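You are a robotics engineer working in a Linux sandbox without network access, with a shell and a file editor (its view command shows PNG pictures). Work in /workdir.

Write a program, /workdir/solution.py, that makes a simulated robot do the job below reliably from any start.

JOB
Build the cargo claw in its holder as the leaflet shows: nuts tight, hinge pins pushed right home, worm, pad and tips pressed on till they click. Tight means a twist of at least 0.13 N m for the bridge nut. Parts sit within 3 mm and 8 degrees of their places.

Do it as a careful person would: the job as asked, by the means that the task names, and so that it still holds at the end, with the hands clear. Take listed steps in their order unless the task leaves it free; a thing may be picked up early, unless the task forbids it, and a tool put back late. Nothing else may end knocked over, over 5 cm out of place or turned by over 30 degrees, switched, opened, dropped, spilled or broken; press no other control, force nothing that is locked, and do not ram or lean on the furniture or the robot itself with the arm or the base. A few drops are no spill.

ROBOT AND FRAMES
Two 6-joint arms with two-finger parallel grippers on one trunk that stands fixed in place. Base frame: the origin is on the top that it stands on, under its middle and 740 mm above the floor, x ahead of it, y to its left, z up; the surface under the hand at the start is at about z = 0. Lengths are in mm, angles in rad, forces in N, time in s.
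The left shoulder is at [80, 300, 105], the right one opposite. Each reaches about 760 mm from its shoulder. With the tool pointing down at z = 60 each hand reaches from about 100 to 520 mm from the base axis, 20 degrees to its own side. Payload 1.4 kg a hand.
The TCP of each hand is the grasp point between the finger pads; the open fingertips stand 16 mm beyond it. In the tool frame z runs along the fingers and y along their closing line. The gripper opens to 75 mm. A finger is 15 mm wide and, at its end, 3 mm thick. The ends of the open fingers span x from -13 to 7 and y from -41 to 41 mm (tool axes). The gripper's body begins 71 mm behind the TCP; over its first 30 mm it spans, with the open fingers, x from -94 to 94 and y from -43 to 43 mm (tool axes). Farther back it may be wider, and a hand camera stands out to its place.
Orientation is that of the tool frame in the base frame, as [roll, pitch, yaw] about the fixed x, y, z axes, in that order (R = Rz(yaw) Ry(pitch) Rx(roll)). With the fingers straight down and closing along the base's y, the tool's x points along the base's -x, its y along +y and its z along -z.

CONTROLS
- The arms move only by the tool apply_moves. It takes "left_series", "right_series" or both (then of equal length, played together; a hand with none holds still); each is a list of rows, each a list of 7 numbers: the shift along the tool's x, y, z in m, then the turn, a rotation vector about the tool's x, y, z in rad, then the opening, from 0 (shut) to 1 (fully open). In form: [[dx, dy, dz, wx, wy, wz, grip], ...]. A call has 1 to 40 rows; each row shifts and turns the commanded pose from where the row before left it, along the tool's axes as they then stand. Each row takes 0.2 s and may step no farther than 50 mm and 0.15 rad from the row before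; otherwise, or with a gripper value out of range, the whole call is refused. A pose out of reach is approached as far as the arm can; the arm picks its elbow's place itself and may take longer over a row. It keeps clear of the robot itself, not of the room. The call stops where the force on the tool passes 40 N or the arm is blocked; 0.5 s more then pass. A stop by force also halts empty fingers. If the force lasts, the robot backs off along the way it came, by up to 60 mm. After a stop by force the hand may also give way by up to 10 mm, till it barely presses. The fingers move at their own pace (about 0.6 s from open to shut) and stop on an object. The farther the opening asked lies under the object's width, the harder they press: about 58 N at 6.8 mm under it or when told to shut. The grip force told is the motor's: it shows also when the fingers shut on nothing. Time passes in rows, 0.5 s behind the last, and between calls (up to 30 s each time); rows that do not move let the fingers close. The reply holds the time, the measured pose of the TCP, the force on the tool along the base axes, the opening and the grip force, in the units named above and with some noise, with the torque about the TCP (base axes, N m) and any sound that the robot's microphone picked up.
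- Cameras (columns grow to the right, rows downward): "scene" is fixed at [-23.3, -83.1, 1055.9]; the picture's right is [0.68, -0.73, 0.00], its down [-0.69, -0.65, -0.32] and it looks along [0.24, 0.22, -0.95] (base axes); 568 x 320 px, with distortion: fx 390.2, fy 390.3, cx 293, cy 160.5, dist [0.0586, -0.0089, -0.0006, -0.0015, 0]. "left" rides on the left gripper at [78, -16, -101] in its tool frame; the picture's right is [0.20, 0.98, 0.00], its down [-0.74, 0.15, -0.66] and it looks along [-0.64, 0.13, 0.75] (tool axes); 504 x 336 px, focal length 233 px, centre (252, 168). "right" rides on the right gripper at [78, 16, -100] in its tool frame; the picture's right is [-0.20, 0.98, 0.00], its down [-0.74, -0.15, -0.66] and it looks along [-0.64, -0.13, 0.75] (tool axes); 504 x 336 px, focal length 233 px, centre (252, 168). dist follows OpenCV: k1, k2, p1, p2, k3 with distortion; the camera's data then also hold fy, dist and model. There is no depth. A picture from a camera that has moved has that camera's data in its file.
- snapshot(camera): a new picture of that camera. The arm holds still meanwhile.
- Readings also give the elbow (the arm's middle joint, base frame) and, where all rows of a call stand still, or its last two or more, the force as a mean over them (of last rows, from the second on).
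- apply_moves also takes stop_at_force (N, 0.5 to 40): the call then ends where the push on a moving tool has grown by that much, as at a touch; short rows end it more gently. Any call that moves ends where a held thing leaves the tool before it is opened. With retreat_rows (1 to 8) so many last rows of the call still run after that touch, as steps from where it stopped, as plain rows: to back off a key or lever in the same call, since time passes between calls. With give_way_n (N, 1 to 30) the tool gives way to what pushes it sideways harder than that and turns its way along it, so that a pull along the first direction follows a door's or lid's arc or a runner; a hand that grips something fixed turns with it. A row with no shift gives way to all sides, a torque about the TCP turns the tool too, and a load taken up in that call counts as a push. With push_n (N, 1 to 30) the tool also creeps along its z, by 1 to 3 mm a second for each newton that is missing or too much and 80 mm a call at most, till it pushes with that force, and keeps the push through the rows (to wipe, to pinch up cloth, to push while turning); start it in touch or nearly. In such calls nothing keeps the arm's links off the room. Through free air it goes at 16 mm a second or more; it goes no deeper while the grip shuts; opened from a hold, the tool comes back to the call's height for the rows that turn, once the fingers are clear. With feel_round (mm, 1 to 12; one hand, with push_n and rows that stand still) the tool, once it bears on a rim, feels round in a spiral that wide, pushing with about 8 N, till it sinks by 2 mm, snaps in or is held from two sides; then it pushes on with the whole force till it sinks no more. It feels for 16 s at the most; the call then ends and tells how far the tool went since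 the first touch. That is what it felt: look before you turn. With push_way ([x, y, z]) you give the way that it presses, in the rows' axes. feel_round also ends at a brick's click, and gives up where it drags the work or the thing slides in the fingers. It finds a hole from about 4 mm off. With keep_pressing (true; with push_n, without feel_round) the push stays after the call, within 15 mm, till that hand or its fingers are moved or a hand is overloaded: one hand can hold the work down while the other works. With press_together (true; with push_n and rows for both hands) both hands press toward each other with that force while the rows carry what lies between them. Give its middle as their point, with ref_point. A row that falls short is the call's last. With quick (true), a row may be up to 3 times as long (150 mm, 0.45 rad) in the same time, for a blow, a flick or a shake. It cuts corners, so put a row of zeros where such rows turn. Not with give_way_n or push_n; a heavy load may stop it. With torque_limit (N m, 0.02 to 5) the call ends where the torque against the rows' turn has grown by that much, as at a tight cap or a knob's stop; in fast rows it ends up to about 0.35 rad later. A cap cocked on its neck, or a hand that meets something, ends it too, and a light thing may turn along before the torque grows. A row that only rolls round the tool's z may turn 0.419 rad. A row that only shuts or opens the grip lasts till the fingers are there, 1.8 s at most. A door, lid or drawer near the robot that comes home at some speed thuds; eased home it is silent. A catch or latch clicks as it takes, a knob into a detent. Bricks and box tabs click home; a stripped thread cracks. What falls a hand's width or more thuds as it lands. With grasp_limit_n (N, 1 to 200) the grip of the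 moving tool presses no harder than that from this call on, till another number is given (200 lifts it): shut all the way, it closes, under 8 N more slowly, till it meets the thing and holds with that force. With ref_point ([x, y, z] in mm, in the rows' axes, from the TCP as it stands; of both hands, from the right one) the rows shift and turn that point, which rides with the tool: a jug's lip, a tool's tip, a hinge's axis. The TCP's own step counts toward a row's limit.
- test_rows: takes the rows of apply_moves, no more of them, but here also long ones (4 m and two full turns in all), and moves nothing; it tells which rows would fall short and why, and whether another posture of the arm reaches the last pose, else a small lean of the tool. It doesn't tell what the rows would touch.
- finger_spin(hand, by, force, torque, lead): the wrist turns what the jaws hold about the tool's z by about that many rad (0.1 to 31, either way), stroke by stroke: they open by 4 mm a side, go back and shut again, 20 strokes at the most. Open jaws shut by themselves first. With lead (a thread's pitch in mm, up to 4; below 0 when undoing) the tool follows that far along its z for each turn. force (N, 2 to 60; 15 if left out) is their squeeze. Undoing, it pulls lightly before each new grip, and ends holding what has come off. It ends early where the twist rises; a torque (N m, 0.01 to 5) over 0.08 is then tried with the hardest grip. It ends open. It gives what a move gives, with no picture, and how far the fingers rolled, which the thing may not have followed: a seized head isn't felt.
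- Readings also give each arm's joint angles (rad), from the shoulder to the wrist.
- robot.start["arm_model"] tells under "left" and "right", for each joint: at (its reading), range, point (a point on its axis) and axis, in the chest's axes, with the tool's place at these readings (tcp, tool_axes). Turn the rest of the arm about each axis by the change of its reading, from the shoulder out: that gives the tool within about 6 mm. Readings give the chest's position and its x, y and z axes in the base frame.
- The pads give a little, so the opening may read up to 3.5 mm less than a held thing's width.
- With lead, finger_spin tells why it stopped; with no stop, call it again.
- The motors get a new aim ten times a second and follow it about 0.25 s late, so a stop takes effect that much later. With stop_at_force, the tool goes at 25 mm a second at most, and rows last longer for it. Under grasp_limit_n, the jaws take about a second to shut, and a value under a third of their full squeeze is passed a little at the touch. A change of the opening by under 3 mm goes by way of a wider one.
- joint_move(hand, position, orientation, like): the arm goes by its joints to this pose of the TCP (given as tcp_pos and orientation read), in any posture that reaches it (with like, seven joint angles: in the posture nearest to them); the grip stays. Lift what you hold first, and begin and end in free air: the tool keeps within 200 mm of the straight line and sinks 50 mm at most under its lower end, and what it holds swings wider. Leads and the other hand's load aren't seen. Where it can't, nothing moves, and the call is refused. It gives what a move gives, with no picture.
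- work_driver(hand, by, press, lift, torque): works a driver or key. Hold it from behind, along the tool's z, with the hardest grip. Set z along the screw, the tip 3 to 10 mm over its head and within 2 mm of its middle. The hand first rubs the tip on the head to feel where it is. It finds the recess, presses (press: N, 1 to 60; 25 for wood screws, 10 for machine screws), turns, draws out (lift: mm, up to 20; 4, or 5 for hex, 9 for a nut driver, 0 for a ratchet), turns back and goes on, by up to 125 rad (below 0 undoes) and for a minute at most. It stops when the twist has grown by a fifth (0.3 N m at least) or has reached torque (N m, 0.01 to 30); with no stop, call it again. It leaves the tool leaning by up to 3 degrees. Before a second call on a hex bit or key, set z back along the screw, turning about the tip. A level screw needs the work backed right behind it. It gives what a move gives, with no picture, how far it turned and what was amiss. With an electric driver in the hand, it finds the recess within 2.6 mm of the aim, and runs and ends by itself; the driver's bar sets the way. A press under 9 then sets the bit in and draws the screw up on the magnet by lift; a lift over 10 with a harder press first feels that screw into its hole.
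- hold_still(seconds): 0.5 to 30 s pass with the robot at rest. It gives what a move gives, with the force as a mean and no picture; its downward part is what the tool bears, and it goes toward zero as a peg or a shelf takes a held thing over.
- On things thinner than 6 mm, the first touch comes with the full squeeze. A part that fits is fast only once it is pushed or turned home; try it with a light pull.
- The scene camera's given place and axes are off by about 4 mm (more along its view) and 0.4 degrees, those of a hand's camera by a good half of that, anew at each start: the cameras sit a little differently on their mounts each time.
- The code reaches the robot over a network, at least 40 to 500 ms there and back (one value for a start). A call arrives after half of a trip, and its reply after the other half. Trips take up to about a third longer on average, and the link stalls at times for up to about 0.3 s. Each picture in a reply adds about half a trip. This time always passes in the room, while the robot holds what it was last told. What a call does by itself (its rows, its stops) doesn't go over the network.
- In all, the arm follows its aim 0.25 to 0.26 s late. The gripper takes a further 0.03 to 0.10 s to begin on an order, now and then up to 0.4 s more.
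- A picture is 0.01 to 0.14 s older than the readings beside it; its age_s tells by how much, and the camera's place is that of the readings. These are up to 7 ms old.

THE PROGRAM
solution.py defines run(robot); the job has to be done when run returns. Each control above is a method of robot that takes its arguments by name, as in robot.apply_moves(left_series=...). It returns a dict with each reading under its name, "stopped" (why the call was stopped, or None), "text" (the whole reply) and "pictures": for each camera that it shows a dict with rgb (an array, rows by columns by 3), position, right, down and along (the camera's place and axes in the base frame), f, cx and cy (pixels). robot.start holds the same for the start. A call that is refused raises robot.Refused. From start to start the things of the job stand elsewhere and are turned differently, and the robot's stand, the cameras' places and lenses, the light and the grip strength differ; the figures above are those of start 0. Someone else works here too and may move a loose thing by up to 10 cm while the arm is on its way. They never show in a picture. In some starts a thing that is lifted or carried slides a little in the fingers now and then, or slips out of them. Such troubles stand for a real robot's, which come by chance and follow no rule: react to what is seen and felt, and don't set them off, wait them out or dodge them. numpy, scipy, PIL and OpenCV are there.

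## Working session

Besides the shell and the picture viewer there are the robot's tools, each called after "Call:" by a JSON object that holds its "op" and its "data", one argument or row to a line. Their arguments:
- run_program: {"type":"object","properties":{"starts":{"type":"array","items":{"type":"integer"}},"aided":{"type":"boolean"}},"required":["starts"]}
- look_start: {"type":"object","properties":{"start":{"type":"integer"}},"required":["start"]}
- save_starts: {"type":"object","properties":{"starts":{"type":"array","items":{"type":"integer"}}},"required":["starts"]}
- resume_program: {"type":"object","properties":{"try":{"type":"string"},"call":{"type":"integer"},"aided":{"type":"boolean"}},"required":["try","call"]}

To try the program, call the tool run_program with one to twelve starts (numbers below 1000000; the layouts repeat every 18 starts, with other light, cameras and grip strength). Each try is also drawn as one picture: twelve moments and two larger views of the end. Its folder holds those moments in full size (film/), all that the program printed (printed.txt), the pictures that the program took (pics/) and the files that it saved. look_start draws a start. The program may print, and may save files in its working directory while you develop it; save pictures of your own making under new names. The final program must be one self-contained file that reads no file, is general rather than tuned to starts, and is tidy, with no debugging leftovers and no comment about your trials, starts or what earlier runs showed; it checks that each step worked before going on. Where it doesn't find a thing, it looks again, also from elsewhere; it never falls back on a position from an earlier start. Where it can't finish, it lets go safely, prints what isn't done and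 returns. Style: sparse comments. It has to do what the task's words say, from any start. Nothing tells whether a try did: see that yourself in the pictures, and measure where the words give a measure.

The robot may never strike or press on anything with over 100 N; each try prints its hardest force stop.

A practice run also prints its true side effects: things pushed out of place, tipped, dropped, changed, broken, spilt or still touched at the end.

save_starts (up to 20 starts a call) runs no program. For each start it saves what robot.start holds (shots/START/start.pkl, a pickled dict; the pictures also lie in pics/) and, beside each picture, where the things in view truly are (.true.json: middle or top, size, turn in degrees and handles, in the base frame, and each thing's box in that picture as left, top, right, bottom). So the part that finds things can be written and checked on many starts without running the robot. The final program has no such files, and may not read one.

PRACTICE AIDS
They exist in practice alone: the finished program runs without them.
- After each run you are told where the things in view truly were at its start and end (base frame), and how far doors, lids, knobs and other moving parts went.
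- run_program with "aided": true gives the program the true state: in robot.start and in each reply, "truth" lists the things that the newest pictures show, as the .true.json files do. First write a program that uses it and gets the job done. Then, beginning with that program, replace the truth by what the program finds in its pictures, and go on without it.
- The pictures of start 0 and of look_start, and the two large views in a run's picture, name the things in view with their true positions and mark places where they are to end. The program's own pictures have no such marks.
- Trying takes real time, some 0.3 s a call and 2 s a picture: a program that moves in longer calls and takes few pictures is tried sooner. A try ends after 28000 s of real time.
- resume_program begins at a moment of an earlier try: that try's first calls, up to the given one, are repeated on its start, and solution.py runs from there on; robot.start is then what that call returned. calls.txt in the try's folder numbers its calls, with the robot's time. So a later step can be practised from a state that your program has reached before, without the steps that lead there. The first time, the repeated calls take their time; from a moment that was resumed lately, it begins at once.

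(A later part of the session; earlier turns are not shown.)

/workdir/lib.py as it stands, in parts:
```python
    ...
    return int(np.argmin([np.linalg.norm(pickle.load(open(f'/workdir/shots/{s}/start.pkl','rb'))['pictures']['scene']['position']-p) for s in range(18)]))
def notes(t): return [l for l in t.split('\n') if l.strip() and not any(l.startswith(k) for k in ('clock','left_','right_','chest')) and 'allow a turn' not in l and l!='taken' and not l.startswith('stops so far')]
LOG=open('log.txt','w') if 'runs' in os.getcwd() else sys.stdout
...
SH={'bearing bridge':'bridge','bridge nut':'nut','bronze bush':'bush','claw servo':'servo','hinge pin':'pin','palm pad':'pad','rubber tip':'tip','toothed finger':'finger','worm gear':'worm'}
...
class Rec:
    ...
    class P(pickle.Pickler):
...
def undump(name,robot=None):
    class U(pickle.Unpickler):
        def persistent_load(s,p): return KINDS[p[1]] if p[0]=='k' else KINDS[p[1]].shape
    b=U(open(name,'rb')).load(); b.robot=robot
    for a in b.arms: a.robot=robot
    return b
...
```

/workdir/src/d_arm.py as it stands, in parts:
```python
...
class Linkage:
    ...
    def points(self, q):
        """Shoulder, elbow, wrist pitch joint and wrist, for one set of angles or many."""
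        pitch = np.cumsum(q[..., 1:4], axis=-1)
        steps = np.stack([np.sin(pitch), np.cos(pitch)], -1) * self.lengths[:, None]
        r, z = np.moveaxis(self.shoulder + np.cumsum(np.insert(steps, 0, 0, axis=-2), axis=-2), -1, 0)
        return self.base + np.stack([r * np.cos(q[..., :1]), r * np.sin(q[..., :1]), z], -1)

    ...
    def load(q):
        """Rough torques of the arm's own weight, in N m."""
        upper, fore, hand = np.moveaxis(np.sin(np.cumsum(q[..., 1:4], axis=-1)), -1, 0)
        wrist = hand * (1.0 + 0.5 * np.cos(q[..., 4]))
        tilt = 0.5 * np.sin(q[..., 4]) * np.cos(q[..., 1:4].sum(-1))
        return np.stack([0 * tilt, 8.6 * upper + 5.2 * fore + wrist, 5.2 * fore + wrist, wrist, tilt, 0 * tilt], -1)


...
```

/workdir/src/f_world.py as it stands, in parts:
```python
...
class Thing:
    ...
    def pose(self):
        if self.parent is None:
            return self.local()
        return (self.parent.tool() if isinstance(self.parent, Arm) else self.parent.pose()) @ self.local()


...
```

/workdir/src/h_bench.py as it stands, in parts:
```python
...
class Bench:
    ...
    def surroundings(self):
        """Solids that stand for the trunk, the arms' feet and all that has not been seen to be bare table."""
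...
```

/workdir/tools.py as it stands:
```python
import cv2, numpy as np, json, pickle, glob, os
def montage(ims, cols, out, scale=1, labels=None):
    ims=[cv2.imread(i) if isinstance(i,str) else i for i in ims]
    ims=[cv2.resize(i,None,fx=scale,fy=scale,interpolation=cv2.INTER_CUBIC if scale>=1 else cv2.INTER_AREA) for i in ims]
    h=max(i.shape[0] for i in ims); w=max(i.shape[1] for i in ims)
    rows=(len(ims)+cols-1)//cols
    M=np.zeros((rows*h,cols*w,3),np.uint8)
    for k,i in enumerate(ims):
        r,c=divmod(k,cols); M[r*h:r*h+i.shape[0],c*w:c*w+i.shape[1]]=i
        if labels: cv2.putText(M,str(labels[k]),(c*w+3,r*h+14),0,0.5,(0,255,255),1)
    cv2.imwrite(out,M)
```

```bash
cd /workdir; grep -rl -i -E "leant|hardest press" --include=*.txt --include=*.json --include=*.md . 2>/dev/null | head; ls; ls runs | tail -30 | tr '\n' ' '; cat fake.py; cat sub.py v.py
```

```text
./runs/014_start5/log.txt
./runs/009_start3/log.txt
./runs/009_start8/log.txt
./runs/009_start0/log.txt
./runs/017_start11/log.txt
./runs/015_start5/log.txt
./runs/009_start11/log.txt
./runs/009_start4/log.txt
__pycache__
an1.py
an2.py
an3.py
an4.py
an5.py
an6.py
an7.py
an8.py
ba0.py
bak
cal2.pkl
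cal3.pkl
calib1.py
calib2.py
calib3.py
calib3b.py
calib4.py
calib5.py
core.py
crop1.py
d1.py
d2.py
d6.py
dev.py
drive.py
f0.txt
f13.txt
fake.py
findh.py
finger.pkl
fv.pkl
geo.py
h0.pkl
h1.pkl
h2.pkl
holders.pkl
jaw.pkl
kin.py
layouts.pkl
lg
lib.py
mf.py
mh.py
mj.py
mklay.py
mklay0.py
mp.py
p1.py
p2.py
p3.py
p4.py
p5.py
p6.py
p7.py
parts.pkl
pics
q.py
rf.py
runs
shots
sim0.py
solution.py
src
start0
sub.py
t1.py
t2.py
t3.py
t4.py
t5.py
t6.py
t9.py
tools.py
tri.py
truth.py
v
v.py
012_start0 012_start13 012_start3 013_start13 014_start0 014_start1 014_start13 014_start5 015_start0 015_start13 015_start5 015_start7 016_start0 016_start13 016_start4 016_start5 016_start8 016_start9 017_start0 017_start10 017_start11 017_start13 017_start14 017_start2 017_start3 017_start4 017_start5 017_start7 017_start8 017_start9 "offline check of planning logic: perfect arm, no pictures"
import lib
from lib import *
import traceback,resource
RNG=np.random.default_rng(0)
class Sim:
    class Refused(Exception): pass
    def __init__(s,n): s.start=Fake(n).start; s.clock=0; s.truth=None; s.calls=0
    def test_rows(s,**k): return dict(text='every row is in reach')
CUR=dict(seat=None,stop=0,nut=0)
def fake_send(a,aims,opening=None,**o):
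    a.opening=a.opening if opening is None else opening
    aims=a.spaced(aims); a.robot.clock+=0.2*len(aims)+0.8; a.clock=a.robot.clock; a.aim=aims[-1]; a.note(a.link.pose(a.aim)); a.force=np.zeros(3); a.moment=np.zeros(3)
    seat=CUR['seat']
    if a.held and seat:
        off=B.offset(a.held,seat)
        if norm(off[:2])<12:
            if off[2]>CUR['stop']+1.5 and CUR.get('hit'): CUR.update(stop=0,hit=False)
            if off[2]<CUR['stop']:
                a.note(a.link.pose(a.joints_for(moved(a.tool(),seat.way()*(off[2]-CUR['stop']))))); a.force=-5*seat.way(); CUR['hit']=True
                if CUR['stop']==0 and seat.clicks: a.clicks+=1
    if a.opening==0:
        a.width=B.mv.width-1
        if not a.held:
            CUR['nut']+=len(aims)
            if CUR['nut']>250: a.moment[2]=0.3
    else: a.width=a.opening
    a.squeeze=58*(a.opening==0)
    return True
class F: good=True; score=.8; surprise=0; alike=True; change=np.zeros(6)
class FV:
    def __init__(s,arm,things): s.arm=arm; arm.robot.clock+=0.5
    def measure(s,t,*a,**k): FITS.append((t,F)); return F
    def sees(s,*a): return True
    def fit(s,*a): return F
    def take(s,*a): pass
def push(a,f,p,rows=3): a.send([a.joints_for(moved(a.tool(),unit(f)*1.2))]*4)
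Arm.push=push; Arm.strain_for=lambda a,*k:np.zeros(6)
Arm.send=fake_send; Arm.shut=lambda a,n=0:a.wait(2,0); Arm.sync=lambda a:None; Arm.lead=lambda a,c,q:0*c
lib.View=FV; lib.show=lambda *a:None; Bench.look=lambda b,arm:FV(arm,[])
KEEP=('MOVE','SETBACK','  costs','  relay','TIGHTEN')+tuple(sys.argv[2:])
lib.log=lambda *a:print(*a) if str(a[0]).startswith(KEEP) else None
oa=Handler.approach
def approach(b,m,o): b.mv=m; CUR.update(seat=None,nut=0); oa(b,m,o)
Handler.approach=approach
oc=Handler.carry
def carry(b,arm,seat): CUR['seat']=None; s=oc(b,arm,seat); CUR.update(seat=seat,stop=seat.entry*(RNG.random()<0.3),hit=False); return s
Handler.carry=carry
L=pickle.load(open('/workdir/layouts.pkl','rb'))
def setup(n):
    global B
    B=Job(Sim(n)); things,B.table,e=L[n]; B.ends=[min(e[0],-430),max(e[1],430)]; B.seen[:]=True
    for a in B.arms: a.read=lambda r:None; a.send([B.parked(a)],12)
    for k,T in things: B.things.append(Thing(B.belief,KINDS[k],T,spread(1,1)))
    B.holder,B.rack=B.all(HOLDER)[0],B.all(RACK)[0]
    B.belief.P*=0.003
    return B
if __name__=='__main__':
  for n in map(int,sys.argv[1].split(',')):
    print('=====',n); t0=time.time(); setup(n)
    try: B.build_drive(); B.build_fingers(); B.finish()
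    except Exception: print(traceback.format_exc()[-900:])
    print('clock',B.robot.clock,'cpu',time.time()-t0,'rss',resource.getrusage(0).ru_maxrss/1000)
def sub(f,a,b,n=1):
    s=open(f).read(); assert s.count(a)==n,(f,a,s.count(a)); open(f,'w').write(s.replace(a,b))
"v.py run idx,idx,.. [zoom]: pictures with fitted outlines about the held part"
from lib import *
d=glob.glob('runs/'+sys.argv[1])[0]; R=pickle.load(open(d+'/rec.pkl','rb')); r0=float(sys.argv[3]) if len(sys.argv)>3 else 70; ims=[]
for i in sys.argv[2].split(','):
    plain=i.endswith('p'); i=int(i.rstrip('p')); r=R[i]; pic=pic_of(r); F=r.get('fits',[])
    F0=[f for f in F if f[0]!='holder']
    c=pic.project(apply(F0[0][1],KINDS[F0[0][0]].middle)) if F0 and r0<160 else pic.centre
    im=draw(pic,[] if plain else [(f[3],f[4]) for f in F],190/r0,(c[0]-r0,c[1]-r0,2*r0,2*r0))[:378,:378].copy() if r0<160 else draw(pic,[] if plain else [(f[3],f[4]) for f in F],1.5)
    cv2.putText(im,str(i),(5,20),0,0.7,(0,0,255),2); ims.append(im)
n=min(len(ims),4 if r0<160 else 2)
while len(ims)%n: ims.append(0*ims[0])
cv2.imwrite('v/a.png',np.vstack([np.hstack(ims[k:k+n]) for k in range(0,len(ims),n)]))
```

```bash
cd /workdir; grep -B3 -A2 -i -E "leant|hardest press" runs/017_start11/log.txt runs/015_start5/log.txt runs/014_start5/log.txt | cut -c1-260 | head -40; grep -E '^MOVE|^SETBACK|^END|^FAILED|^CRASH|NOTE|DESYNC' runs/017_start11/log.txt | cut -c1-150
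```

```text
runs/017_start11/log.txt-  pressed True [0.63 0.21 8.9 ] [ 2.5  0.1 -0.9] 0
runs/017_start11/log.txt-  pressed True [ 0.54 -0.33  1.52] [ 1.4 -0.1 -1.5] 0
runs/017_start11/log.txt-  pressed False [ 0.49 -1.23  2.21] [ 3.1 -1.6 -1.9] 0
runs/017_start11/log.txt:    NOTE left ['the left forearm leant on something, up to 6 N']
runs/017_start11/log.txt-  pressed False [ 0.5  -1.21  2.18] [ 4.  -2.5 -0.1] 0
runs/017_start11/log.txt:    NOTE left ['the left forearm leant on something, up to 26 N']
runs/017_start11/log.txt-  pressed False [-0.4  -9.95  3.51] [  8.5  -2.8 -12.1] 0
runs/017_start11/log.txt:    NOTE left ['the left forearm leant on something, up to 37 N', 'hardest press of base, trunk or arm so far: 37 N']
runs/017_start11/log.txt-  pressed True [ -0.08 -12.79   1.87] [ 12.3   0.9 -14.3] 0
runs/017_start11/log.txt:    NOTE left ['the left forearm leant on something, up to 36 N', 'hardest press of base, trunk or arm so far: 37 N']
runs/017_start11/log.txt-  pressed True [ 1.75 -2.38  0.23] [-0.4  0.2  2.2] 0
runs/017_start11/log.txt:    NOTE left ['the left forearm leant on something, up to 29 N', 'hardest press of base, trunk or arm so far: 37 N']
runs/017_start11/log.txt-  pressed False [-0.71 -7.71  5.34] [ 12.7  -1.2 -10.2] 0
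runs/017_start11/log.txt-    crept [ 0.21  0.8  -1.08 -0.79 -0.65  0.13]
runs/017_start11/log.txt-    #36 pin:0.59/1.7! holder:0.56/10.0! [19.63  0.08 -7.44]
runs/017_start11/log.txt-  bearing [-0.87 -8.45  4.53] [1.3  1.97 3.08] [67.3 74.7 22.1] ['true [366. -44.  65.] yaw 20.0 z [57.0, 72.0]']
runs/017_start11/log.txt-  learnt [ 0.1  -1.17 -2.39]
runs/017_start11/log.txt:    NOTE left ['the left forearm leant on something, up to 36 N', 'hardest press of base, trunk or arm so far: 37 N']
runs/017_start11/log.txt:    NOTE left ['the left forearm leant on something, up to 4 N', 'hardest press of base, trunk or arm so far: 37 N']
runs/017_start11/log.txt:    NOTE left ['hardest press of base, trunk or arm so far: 37 N']
runs/017_start11/log.txt-  check 0.72 0.75 3.2
runs/017_start11/log.txt-    #37 pin:0.72/3.7! holder:0.66/2.4 
runs/017_start11/log.txt-  released 218 pin False [0. 0. 0. 0. 0. 0.] ['true [368. -44.  65.] yaw 28.0 z [56.0, 74.0]']
runs/017_start11/log.txt-CHECKPOINT 129 217.7 cpu 28
runs/017_start11/log.txt-  travel left [0.0, 20.0]
runs/017_start11/log.txt:    NOTE left ['hardest press of base, trunk or arm so far: 37 N']
runs/017_start11/log.txt:    NOTE left ['hardest press of base, trunk or arm so far: 37 N']
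runs/017_start11/log.txt-MOVE 227 pin right 3.1 [258. 120.   6.] -> [ 349. -108.   64.] lean 35 [-21.    0.    3.8] [ 0.    0.   19.21]
runs/017_start11/log.txt-  travel right [20.0, 5.0]
runs/017_start11/log.txt:    NOTE right ['hardest press of base, trunk or arm so far: 37 N']
runs/017_start11/log.txt:    NOTE right ['hardest press of base, trunk or arm so far: 37 N']
runs/017_start11/log.txt-    #38 pin:0.65/8.1! 
runs/017_start11/log.txt-SETBACK 236 the pin is not where it was
runs/017_start11/log.txt-  relay [inf inf inf inf inf inf inf inf]
runs/017_start11/log.txt-  relay [7.3 8.5 inf inf inf inf inf inf]
runs/017_start11/log.txt-  travel right [5.0, 20.0]
runs/017_start11/log.txt:    NOTE right ['hardest press of base, trunk or arm so far: 37 N']
runs/017_start11/log.txt:    NOTE right ['hardest press of base, trunk or arm so far: 37 N']
runs/017_start11/log.txt-MOVE 247 pin left 7.3 [143. 189.   6.] -> [125. -95.   6.] lean 10 [-14.    0.    3.8] [ 0.    0.   18.05]
runs/017_start11/log.txt-  travel left [10.0, 5.0]
MOVE 82 finger left 3.1 [381. 273.  61.] -> [359. -99.  52.] lean 35 [15.  0. 71.] [ 0.    0.   47.23]
MOVE 128 finger right 3.4 [379.  98.  60.] -> [359. -34.  52.] lean 35 [15.  0. 71.] [ 0.    0.   47.01]
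MOVE 168 pin left 8.5 [166.  52.   6.] -> [368. -43.  64.] lean 30 [-21.    0.    3.8] [ 0.   0.  19.1]
    NOTE left ['the left forearm leant on something, up to 6 N']
    NOTE left ['the left forearm leant on something, up to 26 N']
    NOTE left ['the left forearm leant on something, up to 37 N', 'hardest press of base, trunk or arm so far: 37 N']
    NOTE left ['the left forearm leant on something, up to 36 N', 'hardest press of base, trunk or arm so far: 37 N']
    NOTE left ['the left forearm leant on something, up to 29 N', 'hardest press of base, trunk or arm so far: 37 N']
    NOTE left ['the left forearm leant on something, up to 36 N', 'hardest press of base, trunk or arm so far: 37 N']
    NOTE left ['the left forearm leant on something, up to 4 N', 'hardest press of base, trunk or arm so far: 37 N']
    NOTE left ['hardest press of base, trunk or arm so far: 37 N']
    NOTE left ['hardest press of base, trunk or arm so far: 37 N']
    NOTE left ['hardest press of base, trunk or arm so far: 37 N']
MOVE 227 pin right 3.1 [258. 120.   6.] -> [ 349. -108.   64.] lean 35 [-21.    0.    3.8] [ 0.    0.   19.21]
    NOTE right ['hardest press of base, trunk or arm so far: 37 N']
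    NOTE right ['hardest press of base, trunk or arm so far: 37 N']
SETBACK 236 the pin is not where it was
    NOTE right ['hardest press of base, trunk or arm so far: 37 N']
    NOTE right ['hardest press of base, trunk or arm so far: 37 N']
MOVE 247 pin left 7.3 [143. 189.   6.] -> [125. -95.   6.] lean 10 [-14.    0.    3.8] [ 0.    0.   18.05]
    NOTE left ['hardest press of base, trunk or arm so far: 37 N']
    NOTE left ['hardest press of base, trunk or arm so far: 37 N']
    NOTE left ['hardest press of base, trunk or arm so far: 37 N']
    NOTE left ['hardest press of base, trunk or arm so far: 37 N']
    NOTE left ['hardest press of base, trunk or arm so far: 37 N']
    NOTE left ['hardest press of base, trunk or arm so far: 37 N']
    NOTE left ['hardest press of base, trunk or arm so far: 37 N']
    NOTE left ['hardest press of base, trunk or arm so far: 37 N']
    NOTE left ['hardest press of base, trunk or arm so far: 37 N']
    NOTE left ['hardest press of base, trunk or arm so far: 37 N']
    NOTE left ['hardest press of base, trunk or arm so far: 37 N']
    NOTE left ['hardest press of base, trunk or arm so far: 37 N']
    NOTE left ['hardest press of base, trunk or arm so far: 37 N']
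    NOTE left ['hardest press of base, trunk or arm so far: 37 N']
    NOTE left ['hardest press of base, trunk or arm so far: 37 N']
SETBACK 284 the pin cannot be reached
MOVE 284 pin right 4.3 [123. -97.   6.] -> [125.   5.   6.] lean 10 [-14.    0.    3.8] [ 0.    0.   18.05]
    NOTE right ['hardest press of base, trunk or arm so far: 37 N']
    NOTE right ['hardest press of base, trunk or arm so far: 37 N']
    NOTE right ['hardest press of base, trunk or arm so far: 37 N']
    NOTE right ['hardest press of base, trunk or arm so far: 37 N']
    NOTE right ['hardest press of base, trunk or arm so far: 37 N']
    NOTE right ['hardest press of base, trunk or arm so far: 37 N']
    NOTE right ['hardest press of base, trunk or arm so far: 37 N']
    NOTE right ['hardest press of base, trunk or arm so far: 37 N']
    NOTE right ['hardest press of base, trunk or arm so far: 37 N']
    NOTE right ['hardest press of base, trunk or arm so far: 37 N']
    NOTE right ['hardest press of base, trunk or arm so far: 37 N']
    NOTE right ['hardest press of base, trunk or arm so far: 37 N']
    NOTE right ['hardest press of base, trunk or arm so far: 37 N']
MOVE 316 pin right 2.9 [126.   5.   6.] -> [ 349. -108.   64.] lean 35 [-21.    0.    3.8] [ 0.    0.   19.21]
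    NOTE right ['hardest press of base, trunk or arm so far: 37 N']
    NOTE right ['hardest press of base, trunk or arm so far: 37 N']
    NOTE right ['hardest press of base, trunk or arm so far: 37 N']
    NOTE right ['hardest press of base, trunk or arm so far: 37 N']
    NOTE right ['hardest press of base, trunk or arm so far: 37 N']
    NOTE right ['hardest press of base, trunk or arm so far: 37 N']
    NOTE right ['hardest press of base, trunk or arm so far: 37 N']
    NOTE right ['hardest press of base, trunk or arm so far: 37 N']
    NOTE right ['hardest press of base, trunk or arm so far: 37 N']
    NOTE right ['hardest press of base, trunk or arm so far: 37 N']
    NOTE right ['hardest press of base, trunk or arm so far: 37 N']
    NOTE right ['hardest press of base, trunk or arm so far: 37 N']
    NOTE right ['hardest press of base, trunk or arm so far: 37 N']
    NOTE right ['hardest press of base, trunk or arm so far: 37 N']
    NOTE right ['hardest press of base, trunk or arm so far: 37 N']
    NOTE right ['hardest press of base, trunk or arm so far: 37 N']
    NOTE right ['hardest press of base, trunk or arm so far: 37 N']
    NOTE right ['hardest press of base, trunk or arm so far: 37 N']
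    NOTE right ['hardest press of base, trunk or arm so far: 37 N', 'stopped in row 4 (right hand): the arm was blocked; the commanded pose is now the
    NOTE right ['hardest press of base, trunk or arm so far: 37 N']
    NOTE right ['hardest press of base, trunk or arm so far: 37 N', 'stopped in row 7 (right hand): the arm was blocked; the commanded pose is now the
    NOTE right ['hardest press of base, trunk or arm so far: 37 N']
    NOTE right ['hardest press of base, trunk or arm so far: 37 N']
    NOTE right ['hardest press of base, trunk or arm so far: 37 N']
    NOTE right ['hardest press of base, trunk or arm so far: 37 N']
MOVE 360 tip right 4.0 [ 358. -408.   10.] -> [361. -30. 143.] lean 30 [ 0.  0. 11.] [ 0.   0.  25.9]
    NOTE right ['hardest press of base, trunk or arm so far: 37 N']
    NOTE right ['hardest press of base, trunk or arm so far: 37 N']
    NOTE right ['hardest press of base, trunk or arm so far: 37 N']
    NOTE right ['hardest press of base, trunk or arm so far: 37 N']
    NOTE right ['hardest press of base, trunk or arm so far: 37 N']
    NOTE right ['hardest press of base, trunk or arm so far: 37 N']
    NOTE right ['hardest press of base, trunk or arm so far: 37 N']
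    NOTE right ['hardest press of base, trunk or arm so far: 37 N']
    NOTE right ['hardest press of base, trunk or arm so far: 37 N']
    NOTE right ['hardest press of base, trunk or arm so far: 37 N']
    NOTE right ['hardest press of base, trunk or arm so far: 37 N']
    NOTE right ['hardest press of base, trunk or arm so far: 37 N']
    NOTE right ['hardest press of base, trunk or arm so far: 37 N']
    NOTE right ['hardest press of base, trunk or arm so far: 37 N']
    NOTE right ['hardest press of base, trunk or arm so far: 37 N']
    NOTE right ['hardest press of base, trunk or arm so far: 37 N']
    NOTE right ['hardest press of base, trunk or arm so far: 37 N']
    NOTE right ['hardest press of base, trunk or arm so far: 37 N']
    NOTE right ['hardest press of base, trunk or arm so far: 37 N']
    NOTE right ['heard: snap', 'hardest press of base, trunk or arm so far: 37 N']
    NOTE right ['hardest press of base, trunk or arm so far: 37 N']
    NOTE right ['hardest press of base, trunk or arm so far: 37 N']
    NOTE right ['hardest press of base, trunk or arm so far: 37 N']
MOVE 407 tip right 3.9 [ 414. -219.   10.] -> [ 361. -101.  143.] lean 30 [ 0.  0. 11.] [ 0.   0.  25.9]
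    NOTE right ['hardest press of base, trunk or arm so far: 37 N']
    NOTE right ['hardest press of base, trunk or arm so far: 37 N']
    NOTE right ['hardest press of base, trunk or arm so far: 37 N']
    NOTE right ['hardest press of base, trunk or arm so far: 37 N']
    NOTE right ['hardest press of base, trunk or arm so far: 37 N']
    NOTE right ['hardest press of base, trunk or arm so far: 37 N']
    NOTE right ['hardest press of base, trunk or arm so far: 37 N']
    NOTE right ['hardest press of base, trunk or arm so far: 37 N']
    NOTE right ['hardest press of base, trunk or arm so far: 37 N']
    NOTE right ['hardest press of base, trunk or arm so far: 37 N']
    NOTE right ['hardest press of base, trunk or arm so far: 37 N']
    NOTE right ['hardest press of base, trunk or arm so far: 37 N']
    NOTE right ['hardest press of base, trunk or arm so far: 37 N']
    NOTE right ['hardest press of base, trunk or arm so far: 37 N']
    NOTE right ['hardest press of base, trunk or arm so far: 37 N']
    NOTE right ['hardest press of base, trunk or arm so far: 37 N']
    NOTE right ['heard: snap', 'hardest press of base, trunk or arm so far: 37 N']
    NOTE right ['hardest press of base, trunk or arm so far: 37 N']
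    NOTE right ['hardest press of base, trunk or arm so far: 37 N']
    NOTE right ['hardest press of base, trunk or arm so far: 37 N']
    NOTE right ['hardest press of base, trunk or arm so far: 37 N']
END 446.4 71 cpu 53 rss 197
```

```bash
cd /workdir; sed -i "s/and not l.startswith('stops so far')/and not l.startswith(('stops so far','hardest press'))/" lib.py; cat > t9.py <<'E'
from lib import *
b=undump('runs/017_start11/end.pkl'); rec=pickle.load(open('runs/017_start11/rec.pkl','rb'))
for i in (34,35,36):
    r=rec[i]; A=b.arms[r['h']=='right']; q=r['q'][r['h']=='right']; P=A.link.points(q)
    print(i,r['h'],'%.0f'%r['clock'],q,P[1:].round().tolist(),A.link.pose(q)[:3].round(2))
print([ (V[:,0].min().round(),V[:,1].min(),V[:,2].max()) for V in b.surroundings() if V[:,0].max()==900 and V[:,1].min() in(-40,-100,20)][::4])
print([(t['name'],t['centre'],t.get('size')) for t in rec[3]['truth'] if t['name'] not in SH])
E
python t9.py; ls runs/017_start11/film; python v.py 017_start11 35p,36p 200
```

```text
34 left 194 [-0.46  0.93  1.29 -0.16  1.35 -1.21] [[267.0, 197.0, 263.0], [447.0, 107.0, 111.0], [506.0, 78.0, 76.0]] [[ -0.96  -0.08  -0.26 420.4 ]
 [  0.25   0.13  -0.96 -71.  ]
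 [  0.11  -0.99  -0.1   63.7 ]]
35 left 196 [-0.45  0.9   1.34 -0.19  1.35 -1.21] [[265.0, 201.0, 268.0], [443.0, 115.0, 112.0], [502.0, 86.0, 77.0]] [[ -0.97  -0.08  -0.25 417.9 ]
 [  0.24   0.12  -0.96 -63.3 ]
 [  0.1   -0.99  -0.1   65.  ]]
36 left 213 [-0.44  0.83  1.48 -0.22  1.37 -1.11] [[254.0, 210.0, 284.0], [423.0, 131.0, 115.0], [482.0, 104.0, 78.0]] [[ -0.97  -0.02  -0.25 396.65]
 [  0.25   0.11  -0.96 -45.12]
 [  0.05  -0.99  -0.1   63.52]]
[(np.float64(540.0), np.float64(-100.0), np.float64(20.0)), (np.float64(573.0), np.float64(-100.0), np.float64(80.0)), (np.float64(606.0), np.float64(-100.0), np.float64(140.0)), (np.float64(639.0), np.float64(-100.0), np.float64(200.0)), (np.float64(672.0), np.float64(-100.0), np.float64(260.0)), (np.float64(555.0), np.float64(-40.0), np.float64(65.0)), (np.float64(588.0), np.float64(-40.0), np.float64(125.0)), (np.float64(621.0), np.float64(-40.0), np.float64(185.0)), (np.float64(654.0), np.float64(-40.0), np.float64(245.0)), (np.float64(546.0), np.float64(20.0), np.float64(50.0)), (np.float64(580.0), np.float64(20.0), np.float64(110.0)), (np.float64(612.0), np.float64(20.0), np.float64(170.0)), (np.float64(646.0), np.float64(20.0), np.float64(230.0))]
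[]
00_0s.png
01_27s.png
02_49s.png
03_82s.png
04_104s.png
05_136s.png
06_168s.png
07_213s.png
08_256s.png
09_321s.png
10_376s.png
11_446s.png
```

View /workdir/runs/017_start11/film.png

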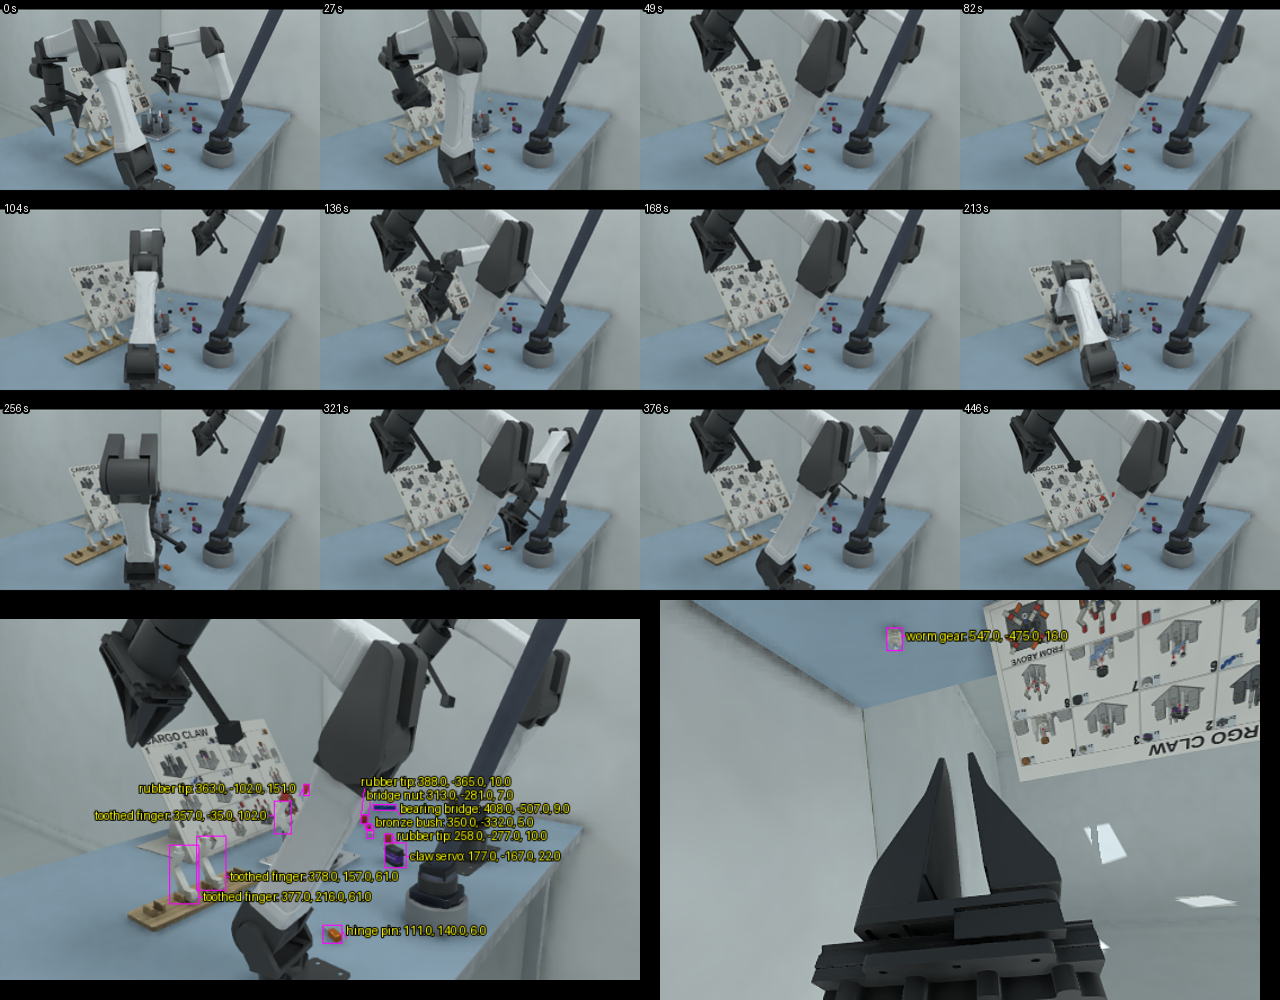

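```bash
cd /workdir; cp -r src bak/src_2030; cat rf.py | head -60; cat t2.py | head -50; cat t3.py | head -40; cat an8.py
```

```text
"gather close-up observations of a kind from runs"
from lib import *
def gather(name,runs='runs/01[4-9]_*',minscore=0.6,tags=None,most=60):
    obs=[]
    for d in sorted(glob.glob(runs)):
        if not os.path.exists(d+'/rec.pkl'): continue
        for i,r in enumerate(pickle.load(open(d+'/rec.pkl','rb'))):
            if 'lens' not in r or (tags and r['tag'] not in tags): continue
            for f in r['fits'][:1]:
                if f[0]==name and f[2] and len(f[4])>40 and f[4].mean()>minscore*0.8:
                    w=r['w'][r['h']=='right']; T=inv(r['lens']); K=KINDS[name]
                    others=[(PALM,T)]+[(JAWS[s],T@shift(0,s*w/2)) for s in JAWS]
                    P=apply(f[1],K.middle)
                    for k,U in r['items']:
                        Q=apply(U,KINDS[k].middle)
                        if not (k==name and norm(P-Q)<K.radius) and rad(angle(P,Q))<1.2*(K.radius/norm(P)+KINDS[k].radius/norm(Q))+0.05: others.append((KINDS[k].shape,U))
                    T0=min((U for k,U in r['items'] if k==name),key=lambda U:norm(apply(U,K.middle)-P),default=f[1])
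                    obs.append(dict(r=r,d=d,i=i,T=f[1],T0=T0,others=others,tag=r['tag'],dist=norm(P),n=len(f[4]),cov=spread(2,3)))
    obs=[o for o in obs if o['dist']<190]
    obs=[obs[k] for k in np.unique(np.linspace(0,len(obs)-1,most).astype(int))]
    for o in obs: o['pic']=pic_of(o['r']); o['step']=1.5
    return obs
def close(name,most=60):
    obs=gather(name,most=400,tags=('approach','look')); obs=[o for o in obs if (o['r']['C']@o['T0'])[2,3]<30]
    obs=[obs[k] for k in np.unique(np.linspace(0,len(obs)-1,most).astype(int))]
    for o in obs: o['cov']=spread([3,3,0.8],[0.4,0.4,3])
    return obs
def sheet(obs,K,r0=60,cols=5,plain=False,name='v/a.png',size=300):
    ims=[]
    for o in obs:
        c=o['pic'].project(apply(o['T'],K.middle)); f=o.get('fit')
        ims.append(draw(o['pic'],[] if plain or not f or not hasattr(f,'w') else [fituv(f)],size/2/r0,(c[0]-r0,c[1]-r0,2*r0,2*r0))[:size-2,:size-2])
    while len(ims)%cols: ims.append(0*ims[0])
    cv2.imwrite(name,np.vstack([np.hstack(ims[k:k+cols]) for k in range(0,len(ims),cols)]))
from rf import *
def rbox(h,z0,z1,e):
    L=[]
    for a in rad(np.linspace(0,90,4)):
        k=e*(1-np.sin(a)); L+= [(rect(-h+k,h-k,-h+k,h-k,max(e-k,0.02)),z0+e*(1-np.cos(a))),(rect(-h+k,h-k,-h+k,h-k,max(e-k,0.02)),z1-e*(1-np.cos(a)))]
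    return loft(*L)
M={}
M['servo']=(lambda p:[(box(-p.w,p.w,10.1-p.l,10.1+p.l,z0,z1),m) for z0,z1,m in((p.z0,p.z1,'black'),(p.z1,p.z2,'purple'),(p.z2,p.z3,'black'))]+[(box(-p.fw,p.fw,y0,y1,p.f0,p.f1),'black') for y0,y1 in((10.1-p.fl,10.1-p.l),(10.1+p.l,10.1+p.fl))]+[(lathe((p.r,p.z3),(p.r,p.t-1),(p.r-1,p.t),y=p.y),'brass')],
  dict(w=10,l=20.3,z0=0,z1=9.1,z2=26.5,z3=37,fw=9.3,fl=27.7,f0=26.8,f1=28.8,r=2.8,t=44,y=0),('t',))
M['worm']=(lambda p:[(lathe((p.r0,0),(p.R,p.a),(p.R,p.b),(p.r1,p.h)),'cream'),(lathe((p.r,p.h),(p.r,p.c),(p.r2,p.t)),'steel')],dict(r0=10.5,R=11.7,a=2.6,b=17.8,r1=10.2,h=21.1,r=3.8,c=30.5,r2=2.6,t=32),('t',))
M['tip']=(lambda p:[(loft((square(p.a0),0),(square(p.a),p.b),(square(p.c),p.t)),'red')],dict(a0=7.5,a=7.5,b=15.1,c=5.7,t=20),())
M['bush']=(lambda p:[(rod(p.R,0,p.t),'brass'),(rod(p.r,9,p.t+0.05),'hole')],dict(R=8,t=10,r=3.8),())
M['nut']=(lambda p:[(rod(p.r0,0,p.a),'mirror'),(rod(p.R,p.a,p.t-0.1),'mirror'),(rod(p.R,p.t-0.1,p.t),'bright'),(rod(p.r,13,p.t+0.05),'hole')],dict(r0=4.5,a=4.5,R=8.5,t=14,r=2.46),())
M['pad']=(lambda p:[(lathe((p.r0,0),(p.R,p.a),(p.r,p.t)),'black')],dict(r0=11,R=11,a=12.35,r=8.1,t=16),())
M['bridge']=(lambda p:[(rod(p.R,0,p.h),'blue'),(lathe((p.r,p.h),(p.r,p.t-1),(p.r-1,p.t)),'steel'),(box(-p.s,p.s,-p.w,p.w,0,p.h1),'blue')]+[s for x in(-p.s,p.s) for s in [(rod(p.e,0,p.h2,x),'blue'),(rod(p.o,10,p.h2+0.05,x),'hole')]],dict(R=11.6,h=11.5,r=3.4,t=18,s=26.92,w=3.5,h1=11.1,e=6.45,h2=11.3,o=2.4),())
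M['pin']=(lambda p:placed(turn_y(90),[(rbox(p.h,-p.a,0,p.e),'orange'),(lathe((p.r,0),(p.r,p.b-1.2),(p.r-1,p.b)),'steel')]),dict(h=5.8,a=24.,b=23,r=2.3,e=1.5),())
for name in sys.argv[1].split(','):
    f,P,fx=M[name]; obs=close(name,50); print(name,len(obs),end=' ')
    if len(obs)<3: continue
    P=refine(lambda p:f(G(p)),P,obs,fixed=('t','z0'),iters=5,psig=1.0)
    obs=[o for o in obs if o['fit'].count>6]
    e=np.array([(o['r']['C']@o['T'])[:3,3]-(o['r']['C']@o['T0'])[:3,3] for o in obs]); print('    dz',e[:,2].mean().round(2),e[:,2].std().round(2),len(obs))
from rf import *
def build(p):
    p=G(p)
    outlines = ([(p.x0, p.z1), (-9.6, p.z1), (-9.6, p.z2), (p.x1, p.z2)], [(-9.6, 0), (p.x2, 0), (p.x2, p.z3), (-9.6, p.z2)],
                [(-9.6, p.z2), (p.x2, p.z3), (p.x4, p.z4), (p.x3, p.z4)],
                [(p.x3, p.z4), (p.x4, p.z4), (p.x6, p.z6), (p.x5, p.z6), (p.x5, p.z5)])
    return [(slab(outline, -p.w, p.w), "white") for outline in outlines] + [(box(p.p0, p.p1, -p.pw, p.pw, p.z6, p.t), "white")]
P=dict(x0=-32.6,z1=8,z2=25.5,x1=-31,x2=9.6,z3=25,x4=30.2,z4=58.9,x3=15,x6=10.7,z6=91,x5=-2,z5=86,w=6,p0=1,p1=9,pw=4,t=101)
obs=gather('finger',most=70,tags=('approach','look','release')); print(len(obs))
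for o in obs: o['cov']=spread([3,3,0.8],[0.8,0.8,3]); o['step']=2.5
refine(build,P,obs,fixed=('t',),iters=4,psig=1)
sheet(obs[::9][:8],FINGER,130,4,size=440)
"error (true - estimate) of the held part at the last sight before the first touch, relative to the holder, in tool axes"
from lib import *
def true_holder(H): return shift(325.6 if H[0,3]>300 else 275.6,132.8+50*round((H[1,3]-132.8)/50))@turn_z(0.7)
MID={'pin':(-0.5,0,0),'finger':(-1.3,0,50.5)}
def errs(d,i,R):
    r=R[i]; name=r['fits'][0][0]; K=KINDS[name]; mid=np.array(MID.get(name,K.middle))
    H=[r['C']@U for k,U in r['items'] if k=='holder'][0]
    P=apply(r['fits'][0][1],K.middle); U=min((U for k,U in r['items'] if k==name),key=lambda U:norm(apply(U,K.middle)-P)); W=true_holder(H)@inv(H)@r['C']@U
    t=[t for t in r['truth'] or [] if SH.get(t['name'])==name and norm(t['centre']-apply(W,mid))<20]
    if not t: return
    e=t[0]['centre']-apply(W,mid); T=r['C']@inv(r['lens'])
    return e,e@T[:3,:3],angle(T[:3,2],-UP)
if __name__=='__main__':
  out={}
  for d in sorted(glob.glob('runs/'+sys.argv[1])):
    R=pickle.load(open(d+'/rec.pkl','rb')); L=open(d+'/log.txt').read()
    for blk in L.split('\nMOVE')[1:]:
        if 'aligned' not in blk: continue
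        pre=blk.split('aligned')[0]; ids=[int(x) for x in re.findall(r'#(\d+) \w+:[^\n]*holder',pre)][-2:]
        es=[e for e in (errs(d,i,R) for i in ids) if e]
        if es: out.setdefault(R[ids[-1]]['fits'][0][0],[]).append((d[-2:]+R[ids[-1]]['h'][0],ids[-1],np.mean([e[1] for e in es],0),es[0][2],blk.count('aligned')))
  for k,v in out.items():
    print(k,'mean',np.mean([x[2] for x in v],0).round(1),'sd',np.std([x[2] for x in v],0).round(1),'tries',[x[4] for x in v])
    if len(sys.argv)>2: print('    ','; '.join('%s#%d %s l%d'%(x[0],x[1],' '.join('%.1f'%y for y in x[2]),x[3]) for x in v))
```

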